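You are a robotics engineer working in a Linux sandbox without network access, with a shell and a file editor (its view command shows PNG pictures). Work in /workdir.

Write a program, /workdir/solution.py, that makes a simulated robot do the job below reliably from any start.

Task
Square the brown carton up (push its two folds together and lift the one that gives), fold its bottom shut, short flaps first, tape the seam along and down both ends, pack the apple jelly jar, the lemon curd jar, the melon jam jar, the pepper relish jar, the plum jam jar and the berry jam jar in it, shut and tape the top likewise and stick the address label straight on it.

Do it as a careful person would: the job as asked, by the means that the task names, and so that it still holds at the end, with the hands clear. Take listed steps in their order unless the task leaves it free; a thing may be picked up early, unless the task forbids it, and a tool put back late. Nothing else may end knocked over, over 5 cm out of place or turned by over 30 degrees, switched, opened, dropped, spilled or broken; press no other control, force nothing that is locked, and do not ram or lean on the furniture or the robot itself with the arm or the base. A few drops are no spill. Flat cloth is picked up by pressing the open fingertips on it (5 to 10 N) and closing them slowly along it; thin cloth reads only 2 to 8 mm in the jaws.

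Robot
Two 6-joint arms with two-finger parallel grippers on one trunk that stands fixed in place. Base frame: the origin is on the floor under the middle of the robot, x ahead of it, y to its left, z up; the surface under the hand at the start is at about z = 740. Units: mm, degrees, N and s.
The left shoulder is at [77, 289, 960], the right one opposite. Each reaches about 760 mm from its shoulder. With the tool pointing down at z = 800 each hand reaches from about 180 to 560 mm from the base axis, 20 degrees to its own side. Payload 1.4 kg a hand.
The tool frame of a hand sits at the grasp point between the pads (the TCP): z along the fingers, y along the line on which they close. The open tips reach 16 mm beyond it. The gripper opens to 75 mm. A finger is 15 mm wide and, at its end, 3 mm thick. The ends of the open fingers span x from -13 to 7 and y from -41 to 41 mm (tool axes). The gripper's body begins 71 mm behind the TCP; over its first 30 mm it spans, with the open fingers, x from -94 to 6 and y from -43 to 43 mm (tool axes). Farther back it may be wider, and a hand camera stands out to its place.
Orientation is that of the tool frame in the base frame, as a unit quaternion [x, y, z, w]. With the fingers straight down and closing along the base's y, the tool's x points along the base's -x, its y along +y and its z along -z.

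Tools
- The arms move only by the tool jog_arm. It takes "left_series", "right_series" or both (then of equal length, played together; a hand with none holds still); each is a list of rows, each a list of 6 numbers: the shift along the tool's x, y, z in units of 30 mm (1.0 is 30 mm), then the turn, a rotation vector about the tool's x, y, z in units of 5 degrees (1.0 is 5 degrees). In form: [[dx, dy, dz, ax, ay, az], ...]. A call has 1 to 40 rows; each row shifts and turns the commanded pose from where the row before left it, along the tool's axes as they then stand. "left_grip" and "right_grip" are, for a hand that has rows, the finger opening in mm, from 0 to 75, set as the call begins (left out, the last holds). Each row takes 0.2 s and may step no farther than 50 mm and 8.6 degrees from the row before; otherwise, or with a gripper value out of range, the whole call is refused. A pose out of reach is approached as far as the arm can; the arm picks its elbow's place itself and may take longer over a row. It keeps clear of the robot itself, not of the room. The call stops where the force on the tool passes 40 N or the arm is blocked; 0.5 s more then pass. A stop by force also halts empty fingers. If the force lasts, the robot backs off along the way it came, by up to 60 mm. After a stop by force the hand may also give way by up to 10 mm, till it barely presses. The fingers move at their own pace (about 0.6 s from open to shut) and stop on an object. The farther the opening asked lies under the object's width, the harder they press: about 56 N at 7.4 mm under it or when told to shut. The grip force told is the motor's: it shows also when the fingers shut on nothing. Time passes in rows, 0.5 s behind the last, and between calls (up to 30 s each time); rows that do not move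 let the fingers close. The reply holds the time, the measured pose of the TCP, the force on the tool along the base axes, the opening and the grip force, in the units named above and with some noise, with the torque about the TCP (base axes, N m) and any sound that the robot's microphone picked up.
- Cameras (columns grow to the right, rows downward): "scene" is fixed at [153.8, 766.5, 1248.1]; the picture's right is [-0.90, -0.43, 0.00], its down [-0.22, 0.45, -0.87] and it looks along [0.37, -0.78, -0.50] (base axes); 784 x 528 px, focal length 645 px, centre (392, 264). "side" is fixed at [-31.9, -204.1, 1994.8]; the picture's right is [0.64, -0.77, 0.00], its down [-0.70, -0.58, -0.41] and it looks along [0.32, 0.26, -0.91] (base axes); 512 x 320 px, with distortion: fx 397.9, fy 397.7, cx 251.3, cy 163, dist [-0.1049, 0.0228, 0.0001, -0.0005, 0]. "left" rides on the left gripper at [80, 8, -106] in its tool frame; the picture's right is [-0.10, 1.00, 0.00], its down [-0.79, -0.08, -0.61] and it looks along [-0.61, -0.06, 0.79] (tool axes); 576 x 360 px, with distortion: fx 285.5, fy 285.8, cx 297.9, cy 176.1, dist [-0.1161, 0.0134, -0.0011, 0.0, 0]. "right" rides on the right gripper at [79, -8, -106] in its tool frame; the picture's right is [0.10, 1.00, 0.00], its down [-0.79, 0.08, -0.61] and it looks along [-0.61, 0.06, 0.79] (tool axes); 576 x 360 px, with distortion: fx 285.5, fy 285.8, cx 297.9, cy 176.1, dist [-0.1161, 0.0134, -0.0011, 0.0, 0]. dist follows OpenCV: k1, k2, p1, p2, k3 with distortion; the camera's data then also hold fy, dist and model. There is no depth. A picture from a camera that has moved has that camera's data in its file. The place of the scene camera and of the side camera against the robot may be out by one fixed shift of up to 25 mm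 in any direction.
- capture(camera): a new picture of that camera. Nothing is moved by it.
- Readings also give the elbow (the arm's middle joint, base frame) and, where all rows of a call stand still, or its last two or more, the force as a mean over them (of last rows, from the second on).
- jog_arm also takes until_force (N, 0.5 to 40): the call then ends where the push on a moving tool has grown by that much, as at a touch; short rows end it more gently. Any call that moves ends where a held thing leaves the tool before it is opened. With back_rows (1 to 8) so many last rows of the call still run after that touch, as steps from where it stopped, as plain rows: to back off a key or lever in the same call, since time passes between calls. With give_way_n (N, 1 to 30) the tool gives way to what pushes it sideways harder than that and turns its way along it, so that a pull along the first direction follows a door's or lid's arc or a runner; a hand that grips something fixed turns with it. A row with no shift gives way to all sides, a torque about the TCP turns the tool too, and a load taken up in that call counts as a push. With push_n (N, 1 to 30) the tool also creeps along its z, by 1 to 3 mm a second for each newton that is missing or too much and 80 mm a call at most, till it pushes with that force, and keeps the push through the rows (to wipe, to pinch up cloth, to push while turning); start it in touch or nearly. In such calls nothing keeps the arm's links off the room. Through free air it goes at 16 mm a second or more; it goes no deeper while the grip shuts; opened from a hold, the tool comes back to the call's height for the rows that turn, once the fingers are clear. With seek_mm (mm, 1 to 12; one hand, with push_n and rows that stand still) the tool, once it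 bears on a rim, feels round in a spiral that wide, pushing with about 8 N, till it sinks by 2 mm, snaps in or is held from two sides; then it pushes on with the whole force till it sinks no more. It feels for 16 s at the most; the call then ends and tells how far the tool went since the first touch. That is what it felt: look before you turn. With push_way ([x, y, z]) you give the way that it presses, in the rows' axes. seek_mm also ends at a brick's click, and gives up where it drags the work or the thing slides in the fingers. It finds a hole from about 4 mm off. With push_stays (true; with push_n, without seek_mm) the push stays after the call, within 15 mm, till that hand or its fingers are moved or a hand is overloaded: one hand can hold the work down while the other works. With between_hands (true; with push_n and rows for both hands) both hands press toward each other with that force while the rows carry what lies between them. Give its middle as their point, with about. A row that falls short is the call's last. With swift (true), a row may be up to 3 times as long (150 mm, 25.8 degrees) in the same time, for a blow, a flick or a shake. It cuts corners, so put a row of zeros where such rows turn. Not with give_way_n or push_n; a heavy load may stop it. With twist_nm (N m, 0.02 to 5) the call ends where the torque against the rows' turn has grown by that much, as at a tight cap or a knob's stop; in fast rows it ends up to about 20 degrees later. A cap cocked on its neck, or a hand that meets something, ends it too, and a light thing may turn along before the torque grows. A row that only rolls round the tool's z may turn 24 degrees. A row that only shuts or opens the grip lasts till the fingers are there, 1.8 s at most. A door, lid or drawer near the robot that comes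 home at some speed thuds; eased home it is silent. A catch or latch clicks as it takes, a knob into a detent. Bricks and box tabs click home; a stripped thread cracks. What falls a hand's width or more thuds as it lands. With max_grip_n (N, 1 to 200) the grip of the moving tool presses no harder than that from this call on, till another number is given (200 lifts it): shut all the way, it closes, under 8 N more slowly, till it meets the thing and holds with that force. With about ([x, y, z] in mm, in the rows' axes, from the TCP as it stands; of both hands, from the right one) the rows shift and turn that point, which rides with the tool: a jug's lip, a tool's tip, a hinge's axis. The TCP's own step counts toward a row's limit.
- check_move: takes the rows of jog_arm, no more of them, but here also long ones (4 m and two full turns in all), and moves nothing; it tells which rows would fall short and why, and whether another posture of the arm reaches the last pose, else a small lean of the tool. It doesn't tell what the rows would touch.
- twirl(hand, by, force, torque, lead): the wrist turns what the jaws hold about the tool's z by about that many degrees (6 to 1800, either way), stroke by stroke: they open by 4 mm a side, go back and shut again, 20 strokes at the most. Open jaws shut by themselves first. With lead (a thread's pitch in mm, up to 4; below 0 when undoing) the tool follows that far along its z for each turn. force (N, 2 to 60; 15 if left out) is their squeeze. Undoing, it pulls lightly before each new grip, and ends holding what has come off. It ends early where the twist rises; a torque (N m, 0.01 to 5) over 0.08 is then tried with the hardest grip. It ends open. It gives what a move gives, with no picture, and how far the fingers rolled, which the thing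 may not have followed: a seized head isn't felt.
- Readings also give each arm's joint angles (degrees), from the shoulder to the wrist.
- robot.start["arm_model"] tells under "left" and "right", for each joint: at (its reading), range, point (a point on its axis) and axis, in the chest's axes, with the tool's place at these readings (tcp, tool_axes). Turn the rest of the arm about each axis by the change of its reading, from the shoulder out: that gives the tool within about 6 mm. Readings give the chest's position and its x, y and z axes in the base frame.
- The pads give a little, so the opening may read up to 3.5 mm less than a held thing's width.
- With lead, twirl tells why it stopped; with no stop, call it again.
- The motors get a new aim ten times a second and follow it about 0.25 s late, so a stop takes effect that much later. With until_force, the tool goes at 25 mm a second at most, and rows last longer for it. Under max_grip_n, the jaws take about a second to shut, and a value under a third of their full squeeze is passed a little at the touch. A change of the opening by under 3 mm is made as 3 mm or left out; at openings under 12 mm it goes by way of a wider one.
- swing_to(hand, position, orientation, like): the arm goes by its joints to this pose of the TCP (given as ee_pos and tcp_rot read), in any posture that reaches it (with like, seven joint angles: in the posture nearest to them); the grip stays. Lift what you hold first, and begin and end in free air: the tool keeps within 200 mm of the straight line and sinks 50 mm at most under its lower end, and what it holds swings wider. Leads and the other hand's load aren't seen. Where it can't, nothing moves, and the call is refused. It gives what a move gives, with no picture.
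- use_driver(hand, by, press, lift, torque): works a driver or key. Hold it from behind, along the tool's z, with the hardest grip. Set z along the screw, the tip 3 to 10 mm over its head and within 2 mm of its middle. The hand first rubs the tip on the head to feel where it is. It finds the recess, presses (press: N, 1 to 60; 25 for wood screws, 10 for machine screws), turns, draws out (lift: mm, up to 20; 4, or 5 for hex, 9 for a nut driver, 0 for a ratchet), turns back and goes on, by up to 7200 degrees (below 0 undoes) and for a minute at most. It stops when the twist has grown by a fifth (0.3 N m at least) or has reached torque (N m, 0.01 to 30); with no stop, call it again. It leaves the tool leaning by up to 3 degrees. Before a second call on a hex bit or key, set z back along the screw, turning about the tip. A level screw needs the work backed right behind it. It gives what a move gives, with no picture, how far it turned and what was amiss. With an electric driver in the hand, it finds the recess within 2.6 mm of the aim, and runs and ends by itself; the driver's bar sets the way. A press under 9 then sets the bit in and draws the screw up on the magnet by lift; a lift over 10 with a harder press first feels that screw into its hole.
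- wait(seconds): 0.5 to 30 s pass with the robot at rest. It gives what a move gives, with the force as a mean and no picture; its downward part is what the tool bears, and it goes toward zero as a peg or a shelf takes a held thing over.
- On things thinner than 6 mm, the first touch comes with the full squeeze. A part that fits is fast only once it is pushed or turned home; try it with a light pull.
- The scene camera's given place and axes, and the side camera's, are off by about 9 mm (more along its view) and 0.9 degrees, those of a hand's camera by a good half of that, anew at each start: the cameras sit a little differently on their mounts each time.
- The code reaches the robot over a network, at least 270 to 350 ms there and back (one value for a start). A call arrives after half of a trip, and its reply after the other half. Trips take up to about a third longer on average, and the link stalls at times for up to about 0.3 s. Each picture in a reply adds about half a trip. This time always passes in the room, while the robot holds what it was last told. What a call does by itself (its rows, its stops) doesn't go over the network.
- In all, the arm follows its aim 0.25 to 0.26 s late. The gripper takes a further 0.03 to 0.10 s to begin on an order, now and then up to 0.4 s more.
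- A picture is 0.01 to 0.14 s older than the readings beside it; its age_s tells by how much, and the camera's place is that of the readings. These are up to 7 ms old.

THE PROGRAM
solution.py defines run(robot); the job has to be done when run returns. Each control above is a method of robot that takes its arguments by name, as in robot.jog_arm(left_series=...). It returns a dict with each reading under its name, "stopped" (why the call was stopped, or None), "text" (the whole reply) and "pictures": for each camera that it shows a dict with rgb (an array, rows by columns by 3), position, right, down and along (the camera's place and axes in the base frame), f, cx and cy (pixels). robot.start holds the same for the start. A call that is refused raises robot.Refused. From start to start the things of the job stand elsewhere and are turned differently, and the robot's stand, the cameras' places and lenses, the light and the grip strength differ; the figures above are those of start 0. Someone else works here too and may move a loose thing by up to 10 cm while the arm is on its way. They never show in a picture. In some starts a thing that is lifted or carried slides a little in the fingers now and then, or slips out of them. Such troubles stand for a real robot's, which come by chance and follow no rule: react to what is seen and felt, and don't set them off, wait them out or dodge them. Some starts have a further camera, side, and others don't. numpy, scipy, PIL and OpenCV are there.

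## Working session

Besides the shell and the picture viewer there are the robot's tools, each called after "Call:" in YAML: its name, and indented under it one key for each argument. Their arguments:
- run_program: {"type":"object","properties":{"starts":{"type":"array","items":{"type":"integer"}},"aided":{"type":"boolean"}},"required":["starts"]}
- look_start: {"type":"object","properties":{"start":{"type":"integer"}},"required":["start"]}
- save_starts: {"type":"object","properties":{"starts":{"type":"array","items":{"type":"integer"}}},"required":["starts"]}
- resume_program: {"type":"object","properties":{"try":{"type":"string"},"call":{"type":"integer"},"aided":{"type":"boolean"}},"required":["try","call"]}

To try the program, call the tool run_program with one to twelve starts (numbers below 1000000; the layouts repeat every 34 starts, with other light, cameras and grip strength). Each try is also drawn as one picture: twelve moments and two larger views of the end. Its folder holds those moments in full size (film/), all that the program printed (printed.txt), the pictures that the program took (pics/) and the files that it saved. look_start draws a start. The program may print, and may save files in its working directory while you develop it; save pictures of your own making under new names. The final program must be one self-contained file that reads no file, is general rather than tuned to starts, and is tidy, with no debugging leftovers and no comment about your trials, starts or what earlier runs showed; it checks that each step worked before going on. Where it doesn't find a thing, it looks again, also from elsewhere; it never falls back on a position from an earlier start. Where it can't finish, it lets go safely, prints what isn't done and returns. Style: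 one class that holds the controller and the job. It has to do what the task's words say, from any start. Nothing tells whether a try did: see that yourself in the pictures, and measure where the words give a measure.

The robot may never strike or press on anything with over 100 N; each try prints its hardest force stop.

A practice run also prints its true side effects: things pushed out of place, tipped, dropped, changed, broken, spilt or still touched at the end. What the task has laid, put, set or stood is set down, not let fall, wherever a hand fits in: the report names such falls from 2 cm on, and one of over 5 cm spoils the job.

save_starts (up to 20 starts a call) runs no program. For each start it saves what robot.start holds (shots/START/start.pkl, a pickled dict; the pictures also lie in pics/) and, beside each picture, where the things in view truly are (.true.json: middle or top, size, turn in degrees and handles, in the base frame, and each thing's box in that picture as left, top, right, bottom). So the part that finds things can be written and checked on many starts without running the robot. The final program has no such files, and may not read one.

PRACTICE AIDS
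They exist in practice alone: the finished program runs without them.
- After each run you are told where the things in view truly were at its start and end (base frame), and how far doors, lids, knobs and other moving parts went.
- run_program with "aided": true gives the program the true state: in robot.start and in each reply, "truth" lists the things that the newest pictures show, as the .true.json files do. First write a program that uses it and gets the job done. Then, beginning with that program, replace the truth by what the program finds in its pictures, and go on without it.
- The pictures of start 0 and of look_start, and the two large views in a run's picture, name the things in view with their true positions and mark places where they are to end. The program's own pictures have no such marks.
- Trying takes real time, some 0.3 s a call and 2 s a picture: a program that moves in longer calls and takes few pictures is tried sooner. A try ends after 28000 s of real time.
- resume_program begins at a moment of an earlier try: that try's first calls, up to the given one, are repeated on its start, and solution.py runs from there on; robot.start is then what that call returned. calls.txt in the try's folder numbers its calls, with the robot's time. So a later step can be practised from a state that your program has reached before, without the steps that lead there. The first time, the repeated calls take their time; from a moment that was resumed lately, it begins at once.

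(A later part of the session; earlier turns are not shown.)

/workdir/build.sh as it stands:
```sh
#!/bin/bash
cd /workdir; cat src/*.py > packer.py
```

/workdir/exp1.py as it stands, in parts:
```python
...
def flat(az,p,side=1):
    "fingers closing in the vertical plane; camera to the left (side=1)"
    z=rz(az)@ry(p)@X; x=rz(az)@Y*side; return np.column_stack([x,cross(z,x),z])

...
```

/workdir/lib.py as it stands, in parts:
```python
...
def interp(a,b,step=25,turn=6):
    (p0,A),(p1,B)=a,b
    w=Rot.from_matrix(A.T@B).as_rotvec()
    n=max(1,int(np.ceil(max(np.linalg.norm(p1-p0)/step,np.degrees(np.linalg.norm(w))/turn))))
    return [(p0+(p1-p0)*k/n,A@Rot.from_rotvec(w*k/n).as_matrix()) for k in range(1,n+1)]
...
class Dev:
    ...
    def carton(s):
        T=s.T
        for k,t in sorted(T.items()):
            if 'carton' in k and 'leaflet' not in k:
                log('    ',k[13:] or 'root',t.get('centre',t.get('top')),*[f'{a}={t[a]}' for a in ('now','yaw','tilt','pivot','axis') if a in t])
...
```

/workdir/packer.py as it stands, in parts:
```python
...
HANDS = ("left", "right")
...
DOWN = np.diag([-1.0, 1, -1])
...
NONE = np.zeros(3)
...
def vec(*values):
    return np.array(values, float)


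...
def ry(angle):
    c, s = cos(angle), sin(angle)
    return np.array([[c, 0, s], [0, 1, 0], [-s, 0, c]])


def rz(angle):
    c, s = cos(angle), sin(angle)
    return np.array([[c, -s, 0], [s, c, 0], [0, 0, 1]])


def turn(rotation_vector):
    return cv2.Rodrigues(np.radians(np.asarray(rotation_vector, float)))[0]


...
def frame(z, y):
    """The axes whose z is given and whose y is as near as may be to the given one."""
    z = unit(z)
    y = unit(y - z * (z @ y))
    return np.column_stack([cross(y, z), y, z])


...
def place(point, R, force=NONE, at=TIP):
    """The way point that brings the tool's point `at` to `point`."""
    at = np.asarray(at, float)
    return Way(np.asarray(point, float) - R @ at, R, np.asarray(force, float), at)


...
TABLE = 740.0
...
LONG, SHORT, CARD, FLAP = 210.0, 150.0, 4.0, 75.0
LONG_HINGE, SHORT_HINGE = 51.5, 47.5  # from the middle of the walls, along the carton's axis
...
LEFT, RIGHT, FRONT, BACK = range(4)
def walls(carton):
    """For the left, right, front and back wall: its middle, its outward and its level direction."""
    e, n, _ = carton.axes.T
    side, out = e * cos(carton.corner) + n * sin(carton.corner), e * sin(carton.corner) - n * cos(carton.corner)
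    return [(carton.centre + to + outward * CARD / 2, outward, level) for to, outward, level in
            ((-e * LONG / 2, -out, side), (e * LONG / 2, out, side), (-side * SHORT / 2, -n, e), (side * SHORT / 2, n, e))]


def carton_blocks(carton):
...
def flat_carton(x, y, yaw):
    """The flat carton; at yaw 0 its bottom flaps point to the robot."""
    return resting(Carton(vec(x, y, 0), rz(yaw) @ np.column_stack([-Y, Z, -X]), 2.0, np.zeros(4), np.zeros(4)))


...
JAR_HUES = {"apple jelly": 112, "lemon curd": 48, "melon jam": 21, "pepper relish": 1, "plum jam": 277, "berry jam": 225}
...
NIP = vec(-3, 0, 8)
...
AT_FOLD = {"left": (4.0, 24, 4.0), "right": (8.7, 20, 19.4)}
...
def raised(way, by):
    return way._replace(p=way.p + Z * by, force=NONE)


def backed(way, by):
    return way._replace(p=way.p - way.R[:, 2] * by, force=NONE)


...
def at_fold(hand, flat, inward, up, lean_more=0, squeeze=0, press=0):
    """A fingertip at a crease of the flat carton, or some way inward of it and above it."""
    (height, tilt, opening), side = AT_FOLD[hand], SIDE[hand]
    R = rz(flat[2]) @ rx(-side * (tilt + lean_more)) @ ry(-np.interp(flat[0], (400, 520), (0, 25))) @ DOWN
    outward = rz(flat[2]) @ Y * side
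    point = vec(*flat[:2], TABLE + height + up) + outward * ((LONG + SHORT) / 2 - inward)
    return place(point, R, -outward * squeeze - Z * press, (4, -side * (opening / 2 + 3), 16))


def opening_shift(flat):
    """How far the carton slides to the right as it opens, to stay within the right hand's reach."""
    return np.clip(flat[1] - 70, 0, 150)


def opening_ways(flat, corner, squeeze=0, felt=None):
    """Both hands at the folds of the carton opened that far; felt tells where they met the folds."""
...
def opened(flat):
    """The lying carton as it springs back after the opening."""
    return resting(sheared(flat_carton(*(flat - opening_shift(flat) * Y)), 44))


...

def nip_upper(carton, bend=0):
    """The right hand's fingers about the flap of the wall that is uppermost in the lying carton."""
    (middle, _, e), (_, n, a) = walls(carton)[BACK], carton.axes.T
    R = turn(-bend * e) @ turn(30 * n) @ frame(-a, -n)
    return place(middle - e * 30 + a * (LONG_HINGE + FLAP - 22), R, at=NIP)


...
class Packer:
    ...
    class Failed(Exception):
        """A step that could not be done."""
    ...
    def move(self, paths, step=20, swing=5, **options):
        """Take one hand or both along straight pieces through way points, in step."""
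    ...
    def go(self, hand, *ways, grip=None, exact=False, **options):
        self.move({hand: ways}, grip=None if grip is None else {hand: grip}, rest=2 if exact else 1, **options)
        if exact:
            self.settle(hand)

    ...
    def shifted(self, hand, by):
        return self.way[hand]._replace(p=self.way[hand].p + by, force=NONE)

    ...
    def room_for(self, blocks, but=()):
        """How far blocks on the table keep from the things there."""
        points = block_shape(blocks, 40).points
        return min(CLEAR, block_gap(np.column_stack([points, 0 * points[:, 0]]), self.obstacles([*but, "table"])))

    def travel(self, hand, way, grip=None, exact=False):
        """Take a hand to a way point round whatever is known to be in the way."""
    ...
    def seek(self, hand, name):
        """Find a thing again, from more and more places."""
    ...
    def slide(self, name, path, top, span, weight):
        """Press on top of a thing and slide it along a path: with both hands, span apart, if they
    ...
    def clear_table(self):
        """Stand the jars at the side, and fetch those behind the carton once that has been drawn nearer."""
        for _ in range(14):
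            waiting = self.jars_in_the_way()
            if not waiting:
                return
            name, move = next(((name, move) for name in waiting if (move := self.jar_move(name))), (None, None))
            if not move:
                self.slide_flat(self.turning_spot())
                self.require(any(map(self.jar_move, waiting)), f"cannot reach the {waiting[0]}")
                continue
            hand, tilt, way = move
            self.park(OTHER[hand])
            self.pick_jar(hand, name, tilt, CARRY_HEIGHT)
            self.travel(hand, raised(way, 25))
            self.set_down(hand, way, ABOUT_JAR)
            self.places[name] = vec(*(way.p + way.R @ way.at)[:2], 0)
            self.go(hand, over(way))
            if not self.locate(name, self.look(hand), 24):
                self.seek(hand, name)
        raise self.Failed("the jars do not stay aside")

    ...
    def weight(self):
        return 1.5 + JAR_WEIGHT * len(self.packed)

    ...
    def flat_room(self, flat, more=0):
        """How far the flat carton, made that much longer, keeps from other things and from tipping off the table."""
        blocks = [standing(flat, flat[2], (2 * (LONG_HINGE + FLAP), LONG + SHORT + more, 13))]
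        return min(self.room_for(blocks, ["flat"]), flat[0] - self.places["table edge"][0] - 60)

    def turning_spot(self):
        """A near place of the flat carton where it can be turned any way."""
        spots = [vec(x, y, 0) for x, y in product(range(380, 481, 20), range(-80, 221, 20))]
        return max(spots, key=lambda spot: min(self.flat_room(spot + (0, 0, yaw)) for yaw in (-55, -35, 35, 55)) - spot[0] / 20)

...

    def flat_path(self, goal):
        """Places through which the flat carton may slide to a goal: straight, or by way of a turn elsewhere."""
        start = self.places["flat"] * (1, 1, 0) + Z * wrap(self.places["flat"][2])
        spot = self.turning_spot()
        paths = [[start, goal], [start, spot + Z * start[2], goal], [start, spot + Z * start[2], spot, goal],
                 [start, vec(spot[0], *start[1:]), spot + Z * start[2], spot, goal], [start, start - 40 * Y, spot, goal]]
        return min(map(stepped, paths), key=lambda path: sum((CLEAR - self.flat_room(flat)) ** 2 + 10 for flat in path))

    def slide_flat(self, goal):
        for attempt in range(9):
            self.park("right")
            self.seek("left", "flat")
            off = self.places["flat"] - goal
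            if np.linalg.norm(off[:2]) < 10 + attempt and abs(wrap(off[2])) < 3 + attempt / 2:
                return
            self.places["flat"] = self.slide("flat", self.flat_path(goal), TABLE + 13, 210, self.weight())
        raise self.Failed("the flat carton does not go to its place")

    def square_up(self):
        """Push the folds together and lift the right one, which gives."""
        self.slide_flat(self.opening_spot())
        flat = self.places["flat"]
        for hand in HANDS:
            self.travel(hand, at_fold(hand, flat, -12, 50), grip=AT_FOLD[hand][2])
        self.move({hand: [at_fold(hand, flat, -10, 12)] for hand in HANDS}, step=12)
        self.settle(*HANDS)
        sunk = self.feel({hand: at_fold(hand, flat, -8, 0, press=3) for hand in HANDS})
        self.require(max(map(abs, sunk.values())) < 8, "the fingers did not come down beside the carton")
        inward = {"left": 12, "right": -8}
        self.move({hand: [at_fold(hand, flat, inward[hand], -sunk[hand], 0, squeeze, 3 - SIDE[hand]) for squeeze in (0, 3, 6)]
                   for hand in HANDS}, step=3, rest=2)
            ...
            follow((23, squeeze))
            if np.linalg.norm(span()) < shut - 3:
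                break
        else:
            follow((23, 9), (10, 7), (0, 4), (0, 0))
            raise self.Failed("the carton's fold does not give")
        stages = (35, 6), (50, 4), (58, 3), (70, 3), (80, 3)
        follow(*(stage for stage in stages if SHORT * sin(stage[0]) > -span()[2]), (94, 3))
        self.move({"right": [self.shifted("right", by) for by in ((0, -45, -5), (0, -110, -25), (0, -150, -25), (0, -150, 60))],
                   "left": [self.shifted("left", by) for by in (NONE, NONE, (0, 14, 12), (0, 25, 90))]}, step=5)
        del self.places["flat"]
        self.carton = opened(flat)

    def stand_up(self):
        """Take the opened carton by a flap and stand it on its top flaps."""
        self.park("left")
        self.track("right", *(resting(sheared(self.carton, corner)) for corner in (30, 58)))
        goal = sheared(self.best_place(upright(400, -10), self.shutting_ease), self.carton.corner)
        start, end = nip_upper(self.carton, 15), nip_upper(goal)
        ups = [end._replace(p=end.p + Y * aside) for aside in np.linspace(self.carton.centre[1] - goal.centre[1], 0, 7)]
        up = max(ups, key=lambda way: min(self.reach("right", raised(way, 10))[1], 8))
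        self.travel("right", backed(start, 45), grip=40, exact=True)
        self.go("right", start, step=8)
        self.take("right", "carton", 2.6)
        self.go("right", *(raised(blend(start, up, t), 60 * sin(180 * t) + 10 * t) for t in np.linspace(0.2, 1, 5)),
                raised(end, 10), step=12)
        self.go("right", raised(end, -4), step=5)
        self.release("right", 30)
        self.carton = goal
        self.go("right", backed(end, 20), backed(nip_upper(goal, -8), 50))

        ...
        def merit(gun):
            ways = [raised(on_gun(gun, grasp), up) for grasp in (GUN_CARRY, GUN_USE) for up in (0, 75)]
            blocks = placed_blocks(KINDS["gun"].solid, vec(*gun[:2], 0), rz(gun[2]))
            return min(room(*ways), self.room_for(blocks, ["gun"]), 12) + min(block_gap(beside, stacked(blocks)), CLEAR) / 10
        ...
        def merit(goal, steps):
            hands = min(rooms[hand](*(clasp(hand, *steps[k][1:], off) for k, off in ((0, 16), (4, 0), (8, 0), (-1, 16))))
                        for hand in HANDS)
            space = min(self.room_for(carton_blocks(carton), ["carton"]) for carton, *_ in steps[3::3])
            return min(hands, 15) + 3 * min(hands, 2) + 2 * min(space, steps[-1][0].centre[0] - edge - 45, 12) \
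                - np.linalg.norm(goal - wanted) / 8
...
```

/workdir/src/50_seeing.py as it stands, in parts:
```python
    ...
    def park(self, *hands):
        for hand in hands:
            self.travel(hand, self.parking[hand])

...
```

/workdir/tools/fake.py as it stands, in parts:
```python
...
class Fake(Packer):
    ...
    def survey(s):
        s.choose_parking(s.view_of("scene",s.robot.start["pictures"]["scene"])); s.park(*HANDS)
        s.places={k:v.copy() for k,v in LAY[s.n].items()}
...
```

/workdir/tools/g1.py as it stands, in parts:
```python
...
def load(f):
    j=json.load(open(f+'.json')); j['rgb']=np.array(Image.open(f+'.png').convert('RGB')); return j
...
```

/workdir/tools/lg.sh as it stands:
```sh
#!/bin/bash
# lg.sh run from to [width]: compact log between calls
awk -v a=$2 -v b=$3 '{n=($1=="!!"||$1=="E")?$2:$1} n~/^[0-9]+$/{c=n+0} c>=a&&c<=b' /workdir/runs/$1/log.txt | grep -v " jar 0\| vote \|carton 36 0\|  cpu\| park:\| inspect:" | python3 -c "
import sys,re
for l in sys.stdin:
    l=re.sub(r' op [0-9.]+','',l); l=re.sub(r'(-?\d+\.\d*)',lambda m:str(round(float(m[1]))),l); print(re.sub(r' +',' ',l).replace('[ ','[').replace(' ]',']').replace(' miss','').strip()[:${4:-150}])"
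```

```bash
cd /workdir; python - <<'E'
import pickle,numpy as np
L=pickle.load(open('tmp/layouts.pkl','rb'))
for k in sorted(L):
    p=L[k]; f=lambda n:' '.join(f'{x:4.0f}' for x in p[n])
    print(f'{k:2d} edge {p["table edge"][0]:4.0f} {p["table edge"][2]:3.0f}| flat',f('flat'),'| label',f('label'),'| gun',f('gun'),'| leaf',f('leaflet'))
E
cat tools/fake.py; tools/lg.sh 114_start20 170 215 170
```

```text
 0 edge  192   0| flat  380  155    0 | label  550 -160    0 | gun  420  446    0 | leaf  670  154    0
 1 edge  174   0| flat  336  167   14 | label  557 -164    7 | gun  408  446    0 | leaf  652  182    0
 2 edge  228   0| flat  499  218   29 | label  600 -117    4 | gun  528  482    0 | leaf  776  196   -8
 3 edge  294   0| flat  494  229   83 | label  664  -91    4 | gun  504  446    0 | leaf  758  280  -16
 4 edge  288   0| flat  559  230  113 | label  606 -119    1 | gun  504  434    8 | leaf  808   84    0
 5 edge  330   0| flat  522  192   -9 | label  662  -61   -3 | gun  636  470    0 | leaf  878   84   -8
 6 edge  312   0| flat  441   96  -91 | label  662 -253   -3 | gun  576  314   16 | leaf  818   42  -12
 7 edge  192   0| flat  436  143   -5 | label  582 -158   11 | gun  384  446    0 | leaf  698  266   -4
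 8 edge  336   0| flat  540  201    9 | label  755 -114   -4 | gun  540  506    8 | leaf  828  196   -8
 9 edge  318   0| flat  477  206    2 | label  733  -96    2 | gun  600  470    8 | leaf  852  238    8
10 edge  258   0| flat  422   94  -30 | label  600 -181   13 | gun  480  386    8 | leaf  778   14    8
11 edge  204   0| flat  374   46   -5 | label  591 -245    0 | gun  420  338    8 | leaf  724  126  -16
12 edge  246   0| flat  422   70   75 | label  588 -220    0 | gun  528  302   -8 | leaf  738   70   -4
13 edge  270   0| flat  461  178  -36 | label  637 -102   26 | gun  540  446    8 | leaf  790   28   -8
14 edge  276   0| flat  422  178   25 | label  666 -154   18 | gun  576  458    0 | leaf  824   56    4
15 edge  288   0| flat  526   52   21 | label  674 -254   14 | gun  492  338    0 | leaf  766   84   -4
16 edge  258   0| flat  494  178   -5 | label  627 -169    1 | gun  516  458    8 | leaf  722  224    4
17 edge  270   0| flat  503  203   10 | label  666 -114   -3 | gun  516  494    8 | leaf  720  266   -8
18 edge  348   0| flat  519   82  -15 | label  717 -204  -10 | gun  612  410    8 | leaf  840   28    0
19 edge  288   0| flat  543  214  103 | label  665 -152    0 | gun  492  458    0 | leaf  766  238  -12
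20 edge  252   0| flat  407   -8  -16 | label  601 -248    6 | gun  492  266    0 | leaf  674   42    8
21 edge  174   0| flat  350  202   23 | label  542  -65    4 | gun  432  470    0 | leaf  638  196   -4
22 edge  216   0| flat  430  155    0 | label  600 -160    0 | gun  432  446    8 | leaf  694  140    4
23 edge  210   0| flat  482  133    9 | label  646 -161    1 | gun  432  434    8 | leaf  646  252    0
24 edge  354   0| flat  530  205    0 | label  700 -110    0 | gun  576  506    8 | leaf  818  224    4
25 edge  234   0| flat  366  101   19 | label  643 -217   -2 | gun  480  410    8 | leaf  754  154   -4
26 edge  276   0| flat  517   74  -19 | label  661 -192  -17 | gun  528  362    8 | leaf  726  112   -4
27 edge  312   0| flat  453  179  178 | label  646 -159    3 | gun  516  422    8 | leaf  720  238    8
28 edge  228   0| flat  439  131  -17 | label  593 -167    4 | gun  396  458    0 | leaf  706  168   12
29 edge  288   0| flat  515  155  -21 | label  639  -79    5 | gun  504  470    8 | leaf  780  126    4
30 edge  264   0| flat  486   70  -30 | label  649 -175   -1 | gun  552  386    0 | leaf  770  154    4
31 edge  288   0| flat  494   46  -30 | label  643 -215    2 | gun  540  314    8 | leaf  766  154  -16
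32 edge  252   0| flat  430   55    0 | label  510 -253   20 | gun  516  350    8 | leaf  688   70    4
33 edge  204   0| flat  446  106  -10 | label  576 -157  -13 | gun  528  386    8 | leaf  738  168   -8
"""Offline check of the planners: perfect robot, places known."""
import sys,pickle,time,traceback; sys.path.insert(0,'/workdir')
from packer import *
np.set_printoptions(precision=0,suppress=True,linewidth=200)
LAY=pickle.load(open('/workdir/tmp/layouts.pkl','rb'))
class Rb:
    class Refused(Exception): pass
    def __init__(s,st): s.start=st
class Fake(Packer):
    def __init__(s,n,verbose=False):
        s.q={}; s.op={h:75. for h in HANDS}; s.n=n; s.verbose=verbose
        st=pickle.load(open(f'/workdir/shots/{n}/start.pkl','rb')); super().__init__(Rb(st))
        s.rowsum=0; s.calls=0; s.pics=0; s.worst={}
    def joints(s,h):
        return s.q[h] if h in s.q else super().joints(h)
    def pose(s,h): return s.way[h][:2] if h in s.way else super().pose(h)
    def opening(s,h): return s.op[h]
    def low(s,k,v):
        if v<s.worst.get(k,(1e9,))[0]: s.worst[k]=(v,[f.name+':'+str(f.lineno) for f in traceback.extract_stack()[::-1] if f.filename.endswith('packer.py') and f.name not in('move','go','play','aims_along','feel')][:2])
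    def aims_along(s,h,ways):
        s.pend=getattr(s,'pend',{}); s.pend[h]=list(ways); return super().aims_along(h,ways)
    def play(s,aims,grip=None,rest=1):
        s.calls+=1; s.rowsum+=max(map(len,aims.values()))+rest; pend=getattr(s,'pend',{}); s.pend={}
        for h,o in (grip or {}).items(): s.op[h]=o
        for h in aims: s.q[h]=s.meant[h]
        n=max([len(w) for w in pend.values()]+[0])
        for k in range(0,n,2):
            W={h:(pend[h][min(k,len(pend[h])-1)] if h in pend else s.way[h]) for h in HANDS}; A={}
            for h in HANDS:
                q,m=inverse(h,*W[h][:2]); A[h]=arm_balls(h,q,s.balls(h))
                if h in pend:
                    s.low('reach',m)
                    s.low('body',block_gap(A[h][:-3],stacked(ROBOT_BODY)))
                    for name,(x,y,yaw) in s.places.items():
                        if name in(s.holding,'flat','table edge',getattr(s,'target',None)): continue
                        s.low(name if name not in JAR_HUES else 'jar',block_gap(A[h][:-3],stacked(placed_blocks(KINDS[name].solid,vec(x,y,0),rz(yaw)))))
            s.low('arms',gap(A['left'],A['right']))
    def settle(s,*h): s.calls+=1; s.rowsum+=3
    def look(s,*c): s.pics+=len(c); return []
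    def locate(s,name,views,reach): s.target=name; return True
    def fitted(s,views,guess,reach): return guess,1.
    def take(s,hand,name,width,weight=0,centre=NONE,balls=()):
        s.op[hand]=width; s.holding,s.load[hand],s.carried[hand]=name,(weight,centre),np.reshape(balls,(-1,4)); s.taken=hand,s.way[hand],width
    def feel(s,ways,tries=2):
        s.move({h:[w] for h,w in ways.items()},step=5); return dict.fromkeys(ways,0.)
    def survey(s):
        s.choose_parking(s.view_of("scene",s.robot.start["pictures"]["scene"])); s.park(*HANDS)
        s.places={k:v.copy() for k,v in LAY[s.n].items()}
def check(n,verbose=False,upto=None):
    d=Fake(n,verbose); out=[]; t0=time.process_time()
    for text,step in d.steps()[:upto]:
        d.worst={}; t=time.process_time(); c=d.calls
        try: step()
        except d.Failed as e:
            out.append(f'   FAILED {text}: {e} '+str([f.name+':'+str(f.lineno) for f in traceback.extract_tb(e.__traceback__)][1:])); break
        finally:
            bad={k:(round(v),w) for k,(v,w) in d.worst.items() if v<{'reach':2,'arms':-3,'body':3}.get(k,3)}
            if bad or verbose: out.append(f'   {text}: cpu {time.process_time()-t:.0f} calls {d.calls-c} {bad} '+(f'carton {d.carton.centre}' if d.carton and verbose else ''))
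    print(n,f'cpu {time.process_time()-t0:.0f} calls {d.calls} rows {d.rowsum} pics {d.pics}',*out,sep='\n',flush=True)
    return d
if __name__=='__main__':
    a=[x for x in sys.argv[1:] if x!='-v']; upto=None
    if a and a[0].startswith('u'): upto=int(a.pop(0)[1:])
    for n in map(int,a): check(n,'-v' in sys.argv,upto)
174 flat 1 1
174 locate flat 36 True [405 -9 -16] moved [-2 -1 0] err [-2 -1 0]
175 slide:1521 l [415 97 791] [-4 2 -7]
176 slide:1521 r [389 -116 795] [-2 -3 -3]
177 slide:1522 l [419 96 797] [0 0 -1] r [391 -114 794] [0 -1 -4]
178 slide:1522 r [391 -114 796] [0 -1 -2]
179 slide:1523 l [406 102 757] [-13 7 4] r [378 -120 756] [-13 -7 3]
180 slide:1523 l [406 102 757] [-14 7 0] r [378 -120 757] [-13 -7 0]
180 feel {'left': -4, 'right': -4}
181 slide:1529 l [496 114 758] [0 10 2] r [485 -104 755] [-40 0 -1]
182 slide:1533 l [497 110 759] [1 14 2] r [508 -104 755] [-44 0 -1]
183 slide:1533 l [496 106 758] [2 14 2] r [521 -104 756] [-43 1 -1]
184 slide:1534 l [498 94 806] [4 2 -1] r [562 -102 805] [-1 3 -2]
188 flat 0 1
188 locate flat 36 False [510 0 0] moved [0 0 0] err [13 -6 17]
188 flat 1 1
188 locate flat 144 True [495 7 -17] moved [-15 7 -17] err [-1 1 0]
189 slide:1521 l [513 113 801] [2 2 3]
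190 slide:1521 r [478 -97 798] [-2 0 0]
191 slide:1522 l [512 112 799] [1 1 1] r [482 -95 799] [2 2 1]
192 slide:1522 l [511 110 799] [0 -1 1] r [478 -97 796] [-2 0 -2]
193 slide:1523 l [498 114 757] [-13 3 4] r [467 -103 757] [-13 -6 4]
194 slide:1523 l [498 114 757] [-13 4 0] r [467 -103 757] [-13 -6 0]
194 feel {'left': -4, 'right': -4}
195 slide:1529 l [497 113 758] [2 9 1] r [482 -104 756] [-43 0 -1]
196 slide:1533 l [497 111 758] [4 14 1] r [504 -104 756] [-51 0 -1]
197 slide:1533 l [496 103 760] [5 10 3] r [527 -104 755] [-43 0 -2]
198 slide:1534 l [494 94 805] [2 1 -2] r [569 -101 803] [-1 3 -4]
202 flat 0 1
202 locate flat 36 False [510 0 0] moved [0 0 0] err [12 -6 18]
202 flat 1 1
202 locate flat 144 True [497 5 -18] moved [-13 5 -18] err [-1 -1 0]
203 slide:1521 l [514 110 800] [0 1 2]
204 slide:1521 r [480 -99 797] [-2 0 -1]
205 slide:1522 r [480 -98 797] [-1 0 -1]
206 slide:1522 r [480 -98 796] [-1 0 -2]
207 slide:1523 l [501 114 757] [-12 5 4] r [470 -105 757] [-12 -6 4]
208 slide:1523 l [501 114 757] [-12 5 0] r [469 -105 757] [-12 -6 0]
208 feel {'left': -4, 'right': -4}
209 slide:1529 l [500 113 758] [6 9 1] r [485 -106 756] [-41 -2 -2]
210 slide:1533 l [498 111 759] [8 13 1] r [504 -105 755] [-50 -2 -2]
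211 slide:1533 l [496 107 758] [9 15 1] r [525 -104 756] [-45 -2 -1]
212 slide:1534 l [489 94 805] [2 2 -2] r [571 -98 803] [1 3 -4]
```

```bash
cd /workdir; cat src/10_geometry.py src/30_shapes.py; cat tools/sub.py
```

```text
"""Erect a flat carton, tape its bottom, pack six jars in it, tape its top and label it."""
import re
from collections import namedtuple
from contextlib import suppress
from functools import lru_cache, partial
from itertools import product, takewhile

import cv2
import numpy as np
from scipy import ndimage
from scipy.optimize import least_squares
from scipy.sparse.csgraph import dijkstra
from scipy.spatial.transform import Rotation

# ---------------------------------------------------------------- the robot (mm, degrees, N)

HANDS = ("left", "right")
OTHER = {"left": "right", "right": "left"}
SIDE = {"left": 1, "right": -1}
LOW = np.array([-148.0, -88, 2, -88, 2, -118])
HIGH = np.array([173.0, 118, 175, 88, 178, 118])
UPPER_ARM, WRIST_LINK = 264.0, 74.0
FOREARM = np.array([245.0, 0, 60])
HAND_OFFSET = np.array([44.0, 0, 166.3])
FLANGE = np.array([[0.0, 0, 1], [0, 1, 0], [-1, 0, 0]])
GIVE = np.degrees(1 / np.array([80.0, 80, 80, 10, 10, 10]))  # servo give, degrees per N m
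FRICTION = np.array([0.35, 0.9, 1.0, 1.0, 0.65, 0.6])  # how far a joint rests short of its aim
# What the motors do not read: the links' give to a push and to their weight, in degrees per N m,
# and the gears' play, which goes with the load or else against the motion.
FLEX = np.array([0.09, 0.08, 0.08, 0.2, 0.2, 0.2])
SAG = np.array([0, 0.03, 0, 0.26, 0, 0])
LASH = np.array([0, 0.15, 0.15, 0.13, 0.14, 0.09])
PLAY = np.array([0.15, 0.06, 0.01, 0.01, 0.06, 0.07])
LINK_MASS = (1.4, 1.0, 0.45, 0.4, 0.7)
TIP = np.array([-3.0, 0, 16])
DOWN = np.diag([-1.0, 1, -1])
X, Y, Z = np.eye(3)
NONE = np.zeros(3)

# A point of a path: the TCP's pose, and the force that the hand exerts at a point of the tool.
Way = namedtuple("Way", "p R force at", defaults=(NONE, TIP))


def vec(*values):
    return np.array(values, float)


def unit(v):
    v = np.asarray(v, float)
    return v / np.linalg.norm(v, axis=-1, keepdims=True)


def cross(a, b):
    return np.array([a[1] * b[2] - a[2] * b[1], a[2] * b[0] - a[0] * b[2], a[0] * b[1] - a[1] * b[0]])


def cos(angle):
    return np.cos(np.radians(angle))


def sin(angle):
    return np.sin(np.radians(angle))


def atan(y, x):
    return np.degrees(np.arctan2(y, x))


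def wrap(angle, period=360):
    return (angle + period / 2) % period - period / 2


def rx(angle):
    c, s = cos(angle), sin(angle)
    return np.array([[1, 0, 0], [0, c, -s], [0, s, c]])


def ry(angle):
    c, s = cos(angle), sin(angle)
    return np.array([[c, 0, s], [0, 1, 0], [-s, 0, c]])


def rz(angle):
    c, s = cos(angle), sin(angle)
    return np.array([[c, -s, 0], [s, c, 0], [0, 0, 1]])


def turn(rotation_vector):
    return cv2.Rodrigues(np.radians(np.asarray(rotation_vector, float)))[0]


def turn_of(R):
    return np.degrees(Rotation.from_matrix(R).as_rotvec())


def frame(z, y):
    """The axes whose z is given and whose y is as near as may be to the given one."""
    z = unit(z)
    y = unit(y - z * (z @ y))
    return np.column_stack([cross(y, z), y, z])


def lean(azimuth, tilt, roll=0):
    """The axes of a tool that points down, tilted toward an azimuth, with its camera behind it."""
    return rz(azimuth) @ ry(-tilt) @ DOWN @ rz(roll)


def place(point, R, force=NONE, at=TIP):
    """The way point that brings the tool's point `at` to `point`."""
    at = np.asarray(at, float)
    return Way(np.asarray(point, float) - R @ at, R, np.asarray(force, float), at)


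def blend(a, b, t):
    """Between two way points, with the second one's tool point on a straight line."""
    R = a.R @ turn(turn_of(a.R.T @ b.R) * t)
    point = (1 - t) * (a.p + a.R @ b.at) + t * (b.p + b.R @ b.at)
    return place(point, R, (1 - t) * a.force + t * b.force, b.at)


def shoulder(hand):
    return vec(60, 300 * SIDE[hand], 960)


def chain(hand, q):
    """The TCP's pose, and a point on each joint's axis with that axis."""
    s = SIDE[hand]
    R1 = rz(-s * q[0])
    p2 = shoulder(hand) + 20 * R1[:, 0]
    p3 = p2 + UPPER_ARM * (R1 @ ry(q[1]))[:, 2]
    p4 = p3 + R1 @ ry(q[1] + q[2] - 90) @ FOREARM
    R4 = R1 @ ry(q[1] + q[2] + q[3] - 90)
    p5 = p4 + WRIST_LINK * R4[:, 0]
    R5 = R4 @ rz(s * (q[4] - 90))
    R = R5 @ rx(-s * q[5]) @ FLANGE
    points = np.array([shoulder(hand), p2, p3, p4, p5, p5])
    axes = np.array([-s * Z, R1[:, 1], R1[:, 1], R1[:, 1], s * R4[:, 2], -s * R5[:, 0]])
    return p5 + R @ HAND_OFFSET, R, points, axes


def forward(hand, q):
    return chain(hand, q)[:2]


def inverse(hand, p, R):
    """Joint angles for a pose, and how many degrees are left to the nearest limit."""
    s = SIDE[hand]
    w = p - R @ HAND_OFFSET - shoulder(hand)
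    azimuth = atan(w[1], w[0])
    R1 = rz(azimuth)
    z = R1.T @ R[:, 2]
    yaw = np.degrees(np.arcsin(np.clip(z[1], -1, 1)))
    pitch = wrap(atan(-z[2], z[0]) - 60) + 60
    out = np.hypot(w[0], w[1]) - 20 - WRIST_LINK * cos(pitch)
    up = w[2] + WRIST_LINK * sin(pitch)
    a, b = UPPER_ARM, np.linalg.norm(FOREARM)
    beyond = np.hypot(out, up) - a - b
    d = np.clip(np.hypot(out, up), 20, a + b - 1e-6)
    q2 = atan(out, up) - np.degrees(np.arccos(np.clip((a * a + d * d - b * b) / (2 * a * d), -1, 1)))
    bend = 180 - np.degrees(np.arccos(np.clip((a * a + b * b - d * d) / (2 * a * b), -1, 1)))
    q3 = bend + atan(FOREARM[2], FOREARM[0])
    M = (R1 @ ry(pitch) @ rz(yaw)).T @ R @ FLANGE.T
    q = vec(-s * azimuth, q2, q3, pitch - q2 - q3 + 90, 90 + s * yaw, -s * atan(M[2, 1], M[1, 1]))
    stretch = (bend - 10) / 2 if beyond < 0 else -5 - beyond
    return q, min((q - LOW).min(), (HIGH - q).min(), stretch)


def torques(hand, q, force, at):
    """Joint torques (N m) with which the arm exerts a force at a point of its tool."""
    p, R, points, axes = chain(hand, q)
    return (np.cross(p + R @ at - points, force) * axes).sum(1) / 1000


def weight_torques(hand, q):
    """Joint torques (N m) that the arm's own weight puts on it."""
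    _, R, points, axes = chain(hand, q)
    middles = (points[1:4] + points[2:5]) / 2
    centres = np.vstack([middles, points[4], points[4] + R @ vec(5, 0, 70)])
    arms = centres[None] - points[:, None]
    moments = arms[..., 0] * axes[:, 1:2] - arms[..., 1] * axes[:, 0:1]
    return (np.triu(np.ones((6, 6)))[:, 1:] * moments) @ LINK_MASS * 9.81e-3




# ---------------------------------------------------------------- shapes, to keep clear of things

Block = namedtuple("Block", "centre axes half")
TABLE = 740.0
CLEAR = 25.0
ROBOT_BODY = [Block(vec(0, 0, 795), np.eye(3), vec(172, 430, 60)), Block(vec(-50, 0, 1200), np.eye(3), vec(70, 70, 400))]
ROBOT_BODY += [Block(shoulder(hand) - 40 * Z, np.eye(3), vec(50, 50, 80)) for hand in HANDS]
TABLE_TOP = Block(vec(500, 0, TABLE - 500), np.eye(3), vec(2000, 2000, 500))


def hand_balls(hand, opening):
    """Balls (x, y, z, radius) that fill the fingers, the gripper and the camera, in tool axes."""
    finger = [(-3, 1, 9, 8), (-5, 3, -8, 10), (-7, 5, -28, 13), (-28, 6, -38, 12), (-8, 8, -48, 14),
              (-50, 8, -54, 13), (-10, 24, -68, 16), (-44, 22, -68, 16), (-78, 22, -68, 16)]
    balls = [(x, s * (opening / 2 + y), z, r) for x, y, z, r in finger for s in (-1, 1)]
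    balls += [(x, y, -87, 21) for x in (-14, -44, -74) for y in (-24, 24)]
    side = 8 * SIDE[hand]
    return np.array(balls + [(-44, 0, -120, 32), (-44, 0, -160, 34), (12, side, -135, 14),
                             (45, side, -128, 12), (80, side, -115, 22)], float)


def moved(balls, p, R):
    return np.column_stack([p + balls[:, :3] @ R.T, balls[:, 3]])


def arm_balls(hand, q, balls):
    """The hand's balls and the arm's in the base frame."""
    p, R, points, axes = chain(hand, q)
    motor, ahead = SIDE[hand] * axes[4], unit(points[3] - points[2])
    elbow = points[2] + ahead * 35 + cross(ahead, axes[2]) * 45
    wrist = [points[4] + motor * 64, points[4] + motor * 20, (points[3] + points[4]) / 2]
    links = [*wrist, *np.linspace(points[3], elbow, 6), *np.linspace(points[2], points[1], 6)[:-1]]
    return np.vstack([moved(balls, p, R), np.column_stack([links, [36, 33, 35, 48, 46, 45, 45, 47, 52, 46, 45, 45, 45, 45]])])


def gap(a, b):
    """The least distance between two sets of balls."""
    return (np.linalg.norm(a[:, None, :3] - b[:, :3], axis=2) - a[:, None, 3] - b[:, 3]).min()


def stacked(blocks):
    return [np.array(part) for part in zip(*blocks)]


def block_gap(balls, stack):
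    """The least distance between balls and stacked blocks."""
    centres, axes, halves = stack
    out = np.abs((balls[None, :, :3] - centres[:, None]) @ axes) - halves[:, None]
    return (np.linalg.norm(np.maximum(out, 0), axis=2) + np.minimum(out.max(2), 0) - balls[:, 3]).min()


def hits(eye, points, blocks):
    """Which rays from an eye through points meet a block."""
    centres, axes, halves = stacked(blocks)
    start, along = (eye - centres)[:, None] @ axes, (points - eye) @ axes + 1e-9
    middle, half = -start / along, halves[:, None] / np.abs(along)
    return ((middle - half).max(2) < (middle + half).min(2)).any(0)


def standing(place_on_table, yaw, size):
    """A block that stands on the table."""
    return Block(vec(*place_on_table[:2], TABLE + size[2] / 2), rz(yaw), vec(*size) / 2)


def route(start, goal, clearance, extra):
    """Joint waypoints of a short path between two postures that keeps CLEAR, or less near its
    ends where they have less. `extra` are postures worth passing through."""
    weights = vec(1, 1, 1, 0.5, 0.5, 0.3)
    ends = [(q, clearance(q) - 2) for q in (start, goal)]

    def free(q, need):
        return clearance(q) >= min(need, *(c + np.linalg.norm((q - end) * weights) for end, c in ends))

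    def passable(a, b, need):
        count = 2 + int(np.linalg.norm((b - a) * weights) / 2)
        return all(free(a + (b - a) * t, need) for t in rng.permutation(np.linspace(0, 1, count + 1)[1:-1]))

    rng = np.random.default_rng(0)
    for need, samples in ((CLEAR, 0), (CLEAR, 80), (CLEAR / 2, 160), (3, 240)):
        drawn = [start + (goal - start) * np.clip(rng.uniform(-0.3, 1.3), 0, 1)
                 + rng.normal(size=6) * rng.uniform(3, 25) for _ in range(samples)]
        nodes = np.array([start, goal] + [q for q in np.clip(extra + drawn, LOW + (4, 4, 22, 4, 4, 4), HIGH - 4) if free(q, need)])
        cost = np.linalg.norm((nodes[:, None] - nodes) * weights, axis=2) + 5
        known = set()
        for _ in range(400):
            before = dijkstra(cost, indices=1, return_predecessors=True)[1]
            if before[0] < 0:
                break
            path = [0]
            while path[-1] != 1:
                path.append(before[path[-1]])
            for a, b in zip(path, path[1:]):
                if (a, b) not in known and not passable(nodes[a], nodes[b], need):
                    cost[a, b] = cost[b, a] = 0
                    break
                known.add((a, b))
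            else:
                return nodes[path]
    return None
import glob
def _p(p): return p if p.startswith('/') else ('/workdir/'+p if '.' in p else glob.glob(f'/workdir/src/{p}*')[0])
def sub(p,*pairs):
    p=_p(p); s=open(p).read()
    if pairs and isinstance(pairs[0],str): pairs=list(zip(pairs[::2],pairs[1::2]))
    for a,b in pairs:
        assert a in s,(p,a); assert s.count(a)==1,('many',p,a); s=s.replace(a,b)
    open(p,'w').write(s)
def cut(p,a,b,new):
    "replace from the start of a up to the start of b (None: end of file)"
    p=_p(p); s=open(p).read(); i=s.index(a); j=s.index(b,i+1) if b else len(s); open(p,'w').write(s[:i]+new+s[j:])
```

```bash
cd /workdir; cat > tmp/t1.py <<'E'
import sys; sys.path.insert(0,'/workdir/tools'); sys.argv=['x']
from fake import *
d=Fake(20); d.survey(); d.places={'table edge':d.places['table edge']}
room=d.room('right',40,['table'])
def nip(carton,bend,slant):
    (middle, _, e), (_, n, a) = walls(carton)[BACK], carton.axes.T
    R = turn(-bend * e) @ turn(slant * n) @ frame(-a, -n)
    return place(middle - e * 30 + a * (LONG_HINGE + FLAP - 22), R, at=NIP)
for bend,slant in ((15,30),(25,30),(35,30),(25,20),(25,35)):
    print(bend,slant)
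    for x in range(360,481,20):
        print(x,*[f'{room(nip(opened(vec(x,y,0)),bend,slant),backed(nip(opened(vec(x,y,0)),bend,slant),35)):4.0f}' for y in range(-60,241,30)])
E
python tmp/t1.py
```

```text
15 30
360  -27   -6  -37  -37  -37  -37  -37  -37  -37  -37  -36
380  -31   -9  -31  -31  -30  -30  -30  -30  -30  -30  -30
400  -37  -13  -27  -26  -26  -26  -26  -26  -26  -26  -26
420  -38  -15  -12  -12  -12  -12  -12  -12  -12  -12  -11
440  -35  -15   -3   -3   -3   -3   -3   -3   -3   -3   -2
460  -31  -13    2   11   11   11   11   11   11   11   12
480  -26  -10    4   11   12   13   13   13   13   13   13
25 30
360  -22  -22  -22  -21  -21  -21  -21  -21  -21  -21  -21
380  -19  -18  -18  -18  -17  -17  -17  -17  -17  -17  -17
400  -10   -9   -9   -8   -8   -8   -8   -8   -8   -8   -8
420   -1   -1   -1   -0   -0   -0   -0   -0   -0   -0   -0
440    9   13   13   13   14   14   14   14   14   14   14
460   14   26   26   26   26   26   26   26   26   26   26
480   19   26   26   26   26   26   26   26   26   26   26
35 30
360  -14  -14  -14  -13  -13  -13  -13  -13  -13  -13  -13
380   -2   -2   -2   -1   -1   -1   -1   -1   -1   -1   -1
400    8    8    8    9    9    9    9    9    9    9    9
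420   15   21   22   22   22   22   22   22   22   22   22
440   19   26   26   26   26   26   26   26   26   26   26
460   24   26   26   26   26   26   26   26   26   26   26
480   26   26   26   26   26   26   26   26   26   26   26
25 20
360  -22  -22  -21  -21  -21  -21  -21  -21  -21  -21  -21
380  -17  -17  -17  -16  -16  -16  -16  -16  -16  -16  -16
400   -8   -8   -8   -7   -7   -7   -7   -7   -7   -7   -7
420   -1   -1   -0   -0   -0   -0   -0   -0   -0   -0   -0
440   15   15   16   16   16   16   16   16   16   16   16
460   26   26   26   26   26   26   26   26   26   26   26
480   26   26   26   26   26   26   26   26   26   26   26
25 35
360   -9  -22  -22  -22  -21  -21  -21  -21  -21  -21  -21
380   -8  -17  -17  -16  -16  -16  -16  -16  -16  -16  -16
400   -5  -10  -10   -9   -9   -9   -9   -9   -9   -9   -9
420   -2   -1   -1   -1   -0   -0   -0   -0   -0   -0   -0
440   -4   12   13   13   13   13   13   13   13   13   13
460    5   20   26   26   26   26   26   26   26   26   26
480   14   25   26   26   26   26   26   26   26   26   26
```

```bash
cd /workdir; python - <<'E'
import sys; sys.path.insert(0,'tools'); from sub import *
sub('39','''ry(-np.interp(flat[0], (400, 520), (0, 25))) @ DOWN
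    outward = rz(flat[2]) @ Y * side
    point = vec(*flat[:2], TABLE + height + up) + outward * ((LONG + SHORT) / 2 - inward)''','''ry(-np.interp(flat[0], (400, 520), (14, 25))) @ DOWN
    outward = rz(flat[2]) @ Y * side
    point = vec(*flat[:2], TABLE + height + up) + rz(flat[2]) @ X * -15 + outward * ((LONG + SHORT) / 2 - inward)''',
'''flat_carton(*(flat - opening_shift(flat) * Y)), 44))''','''flat_carton(*(flat - rz(flat[2]) @ Y * opening_shift(flat))), 44))''',
'''def nip_upper(carton, bend=0):
    """The right hand's fingers about the flap of the wall that is uppermost in the lying carton."""
''','''def nip_bend(carton):
    """How steeply the hand has to come at a flap of the lying carton, to keep the wrist off the trunk."""
    return np.interp(carton.centre[0], (410, 480), (35, 15))


def nip_upper(carton, bend=0):
    """The right hand's fingers about the flap of the wall that is uppermost in the lying carton."""
''')
cut('65','    def turning_spot','    def flat_path','''    def turning_room(self, flat):
        """How good a place is to turn the flat carton any way; the nearer the better."""
        return min(self.flat_room(vec(*flat[:2], yaw)) for yaw in (-55, -35, 35, 55)) - flat[0] / 20

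    def opening_room(self, flat):
        """How much room both hands have to open the flat carton in a place and to stand it up."""
        lying = opened(flat)
        room = min(self.flat_room(flat, 10), self.room_for(carton_blocks(lying), ["flat"]))
        if room > -5:
            steps = [{hand: at_fold(hand, flat, -12, 0) for hand in HANDS}, *(opening_ways(flat, corner) for corner in (23, 60, 94))]
            nip = nip_upper(lying, nip_bend(lying))
            room = min(room, self.room("right", 40, ["flat", "table"])(nip, backed(nip, 35)) + 6,
                       *(self.room(hand, AT_FOLD[hand][2], ["flat", "table"])(*(ways[hand] for ways in steps)) for hand in HANDS))
            return min(room, 20) - np.linalg.norm(flat[:2] - (480, 80)) / 25 - max(abs(flat[2]) - 4, 0)
        return room - 40

    def best_spot(self, merit):
        return max(vec(*product(range(380, 511, 10), range(-80, 241, 15), [0])), key=merit)

''')
sub('65','spot = self.turning_spot()','spot = self.best_spot(self.turning_room)')
cut('65','    def slide_flat','        flat = self.places["flat"]\n        for hand','''    def slide_flat(self, merit):
        """Slide the flat carton till its place is nearly as good as any."""
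        goal = self.best_spot(merit)
        for attempt in range(9):
            self.park("right")
            self.seek("left", "flat")
            if merit(self.places["flat"]) > merit(goal) - 5 - attempt:
                return
            self.places["flat"] = self.slide("flat", self.flat_path(goal), TABLE + 13, 210, self.weight())
        raise self.Failed("the flat carton does not go to its place")

    def square_up(self):
        """Push the folds together and lift the right one, which gives."""
        self.slide_flat(self.opening_room)
''')
sub('60','self.slide_flat(self.turning_spot())','self.slide_flat(self.turning_room)')
sub('65','''        start, end = nip_upper(self.carton, 15), nip_upper(goal)
''','''        bend = nip_bend(self.carton)
        start, end = nip_upper(self.carton, bend), nip_upper(goal)
''','''        self.travel("right", backed(start, 45), grip=40, exact=True)
        self.go("right", start, step=8)
''','''        self.travel("right", backed(start, 35), grip=44, exact=True)
        self.go("right", start, step=8)
        start = raised(start, bend - 15)
        self.go("right", start, grip=16, step=8)
''')
E
./build.sh; cat > tmp/t1.py <<'E'
import sys; sys.path.insert(0,'/workdir/tools'); a=sys.argv[1:]; sys.argv=['x']
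from fake import *
for n in (map(int,a) if a else range(34)):
    d=Fake(n); d.survey()
    for j in JAR_HUES: d.places.pop(j,None)
    t=time.process_time(); g=d.best_spot(d.opening_room); flat=g; lying=opened(flat)
    steps = [{hand: at_fold(hand, flat, -12, 0) for hand in HANDS}, *(opening_ways(flat, corner) for corner in (23, 60, 94))]
    nip = nip_upper(lying, nip_bend(lying))
    print(n,g,f'{d.opening_room(g):.0f} flat {d.flat_room(g,10):.0f} lying {d.room_for(carton_blocks(lying),["flat"]):.0f} nip {d.room("right", 40, ["flat", "table"])(nip, backed(nip, 35)):.0f}',*[h[0]+str([round(d.room(h, AT_FOLD[h][2], ["flat", "table"])(w[h])) for w in steps]) for h in HANDS],f'cpu {time.process_time()-t:.1f}',flush=True)
E
python tmp/t1.py
```

```text
0 [410. 115.   0.] 17 flat 25 lying 25 nip 16 l[21, 26, 26, 26] r[26, 26, 26, 26] cpu 2.2
1 [420. 100.   0.] 17 flat 20 lying 25 nip 17 l[26, 26, 26, 26] r[26, 26, 26, 26] cpu 2.3
2 [410.  85.   0.] 17 flat 25 lying 25 nip 16 l[26, 26, 26, 26] r[26, 26, 26, 26] cpu 2.6
3 [460.  85.   0.] 19 flat 25 lying 25 nip 25 l[26, 26, 26, 26] r[26, 26, 26, 26] cpu 3.7
4 [420.  85.   0.] 18 flat 25 lying 25 nip 17 l[26, 26, 26, 26] r[26, 26, 26, 26] cpu 3.5
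5 [460.  85.   0.] 19 flat 25 lying 24 nip 25 l[26, 26, 26, 26] r[26, 26, 26, 26] cpu 3.7
6 [450. -35.   0.] 15 flat 25 lying 25 nip 20 l[22, 26, 26, 23] r[26, 26, 26, 26] cpu 3.7
7 [410. 100.   0.] 17 flat 20 lying 25 nip 16 l[26, 26, 26, 26] r[26, 26, 26, 26] cpu 1.9
8 [470.  85.   0.] 20 flat 25 lying 25 nip 23 l[26, 26, 26, 26] r[26, 26, 26, 26] cpu 4.0
9 [470.  85.   0.] 20 flat 25 lying 25 nip 23 l[26, 26, 26, 26] r[26, 26, 26, 26] cpu 5.0
10 [410.  40.   0.] 17 flat 20 lying 25 nip 16 l[26, 26, 26, 26] r[26, 26, 26, 26] cpu 2.9
11 [410.  -5.   0.] 16 flat 20 lying 25 nip 16 l[26, 26, 26, 26] r[26, 26, 26, 26] cpu 2.2
12 [410.  10.   0.] 14 flat 18 lying 25 nip 16 l[20, 26, 26, 21] r[26, 26, 26, 26] cpu 1.5
13 [440.  70.   0.] 18 flat 20 lying 25 nip 16 l[26, 26, 26, 26] r[26, 26, 26, 26] cpu 3.5
14 [470.  85.   0.] 20 flat 20 lying 25 nip 23 l[26, 26, 26, 26] r[26, 26, 26, 26] cpu 4.2
15 [450.  10.   0.] 17 flat 25 lying 25 nip 21 l[23, 26, 26, 21] r[26, 26, 26, 26] cpu 2.1
16 [470. 100.   0.] 19 flat 25 lying 25 nip 23 l[26, 26, 26, 26] r[26, 26, 26, 26] cpu 3.0
17 [470.  85.   0.] 20 flat 25 lying 25 nip 23 l[26, 26, 26, 26] r[26, 26, 26, 26] cpu 3.3
18 [470.  85.   0.] 20 flat 25 lying 25 nip 23 l[22, 26, 26, 26] r[26, 26, 26, 26] cpu 3.8
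19 [470.  85.   0.] 20 flat 25 lying 25 nip 23 l[26, 26, 26, 26] r[26, 26, 26, 26] cpu 4.2
20 [410. -50.   0.] 14 flat 25 lying 25 nip 15 l[21, 26, 26, 20] r[26, 26, 26, 26] cpu 1.8
21 [380. 190.   0.] -4 flat 12 lying 2 nip -1 l[5, 7, 26, 26] r[26, 26, 26, 26] cpu 1.1
22 [430. 115.   0.] 18 flat 25 lying 25 nip 15 l[20, 26, 26, 26] r[26, 26, 26, 26] cpu 2.5
23 [460.  85.   0.] 19 flat 25 lying 25 nip 25 l[26, 26, 26, 26] r[26, 26, 26, 26] cpu 2.7
24 [470.  85.   0.] 20 flat 25 lying 25 nip 23 l[26, 26, 26, 26] r[26, 26, 26, 26] cpu 2.5
25 [470.  70.   0.] 19 flat 25 lying 25 nip 23 l[26, 26, 26, 24] r[26, 26, 26, 26] cpu 3.4
26 [470.  25.   0.] 18 flat 25 lying 25 nip 22 l[26, 26, 26, 26] r[26, 26, 26, 26] cpu 2.4
27 [460.  85.   0.] 19 flat 22 lying 25 nip 25 l[26, 26, 26, 26] r[26, 26, 26, 26] cpu 3.8
28 [470. 100.   0.] 19 flat 22 lying 25 nip 23 l[26, 26, 26, 26] r[24, 26, 26, 26] cpu 3.0
29 [430.  85.   0.] 18 flat 25 lying 25 nip 15 l[26, 26, 26, 26] r[26, 26, 26, 26] cpu 3.7
30 [460.  70.   0.] 19 flat 25 lying 25 nip 25 l[24, 26, 26, 25] r[26, 26, 26, 26] cpu 2.7
31 [460. -20.   0.] 16 flat 21 lying 25 nip 24 l[26, 26, 26, 26] r[26, 26, 26, 26] cpu 3.1
32 [400.  55.   0.] 2 flat 25 lying 25 nip 9 l[5, 6, 19, 6] r[5, 26, 26, 26] cpu 1.8
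33 [400.  55.   0.] 11 flat 20 lying 25 nip 9 l[20, 26, 26, 20] r[26, 26, 26, 26] cpu 1.8
```

```bash
cd /workdir; python - <<'E'
import sys; sys.path.insert(0,'tools'); from sub import *
sub('65','''            return min(room, 20) - np.linalg.norm(flat[:2] - (480, 80)) / 25 - max(abs(flat[2]) - 4, 0)
''','''            return min(room, 20) - np.sum(((flat - (460, 70, 0)) / (32, 65, 7)) ** 2)
''','range(-80, 241, 15), [0])','range(-80, 241, 15), (0, -10, 10))',
'''        self.move({"right": [self.shifted("right", by) for by in ((0, -45, -5), (0, -110, -25), (0, -150, -25), (0, -150, 60))],
                   "left": [self.shifted("left", by) for by in (NONE, NONE, (0, 14, 12), (0, 25, 90))]}, step=5)
''','''        away = {"right": ((0, -45, -5), (0, -110, -25), (0, -150, -25), (0, -150, 60)), "left": (NONE, NONE, (0, 14, 12), (0, 25, 90))}
        self.move({hand: [self.shifted(hand, rz(flat[2]) @ by) for by in away[hand]] for hand in HANDS}, step=5)
''')
E
./build.sh; python tmp/t1.py 0 1 2 4 6 12 13 20 21 32 33; python - <<'E'
import json,glob
for n in (21,32):
    for t in json.load(open(glob.glob(f'/workdir/shots/{n}/pics/*scene*.true.json')[0])) if True else []:
        if isinstance(t,dict) and 'jar' not in t['name'] and 'flap' not in t['name'] and 'wall' not in t['name']: print(n,t['name'],t.get('centre'),t.get('size'),t.get('yaw'))
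E
```

```text
0 [420. 115.   0.] 17 flat 25 lying 25 nip 17 l[19, 26, 26, 26] r[21, 26, 26, 26] cpu 6.5
1 [420. 100.   0.] 18 flat 20 lying 25 nip 17 l[26, 26, 26, 26] r[26, 26, 26, 26] cpu 6.7
2 [410.  70.   0.] 18 flat 25 lying 25 nip 16 l[26, 26, 26, 26] r[26, 26, 26, 26] cpu 7.7
4 [420.  70.   0.] 18 flat 25 lying 25 nip 17 l[26, 26, 26, 26] r[26, 26, 26, 26] cpu 6.8
6 [450. -35.   0.] 17 flat 25 lying 25 nip 20 l[22, 26, 26, 23] r[26, 26, 26, 26] cpu 7.4
12 [430. -20. -10.] 15 flat 20 lying 25 nip 15 l[26, 26, 26, 24] r[26, 26, 26, 26] cpu 4.4
13 [440.  70.   0.] 20 flat 20 lying 25 nip 16 l[26, 26, 26, 26] r[26, 26, 26, 26] cpu 7.3
20 [410. -50.   0.] 14 flat 25 lying 25 nip 15 l[21, 26, 26, 20] r[26, 26, 26, 26] cpu 4.6
21 [390. 115. -10.] 0 flat 11 lying 8 nip 2 l[26, 26, 26, 26] r[26, 26, 26, 26] cpu 3.6
32 [430.  40. -10.] 8 flat 19 lying 25 nip 15 l[11, 20, 26, 12] r[12, 26, 26, 26] cpu 7.2
33 [430.  55. -10.] 17 flat 20 lying 25 nip 15 l[26, 26, 26, 26] r[26, 26, 26, 26] cpu 6.9
```

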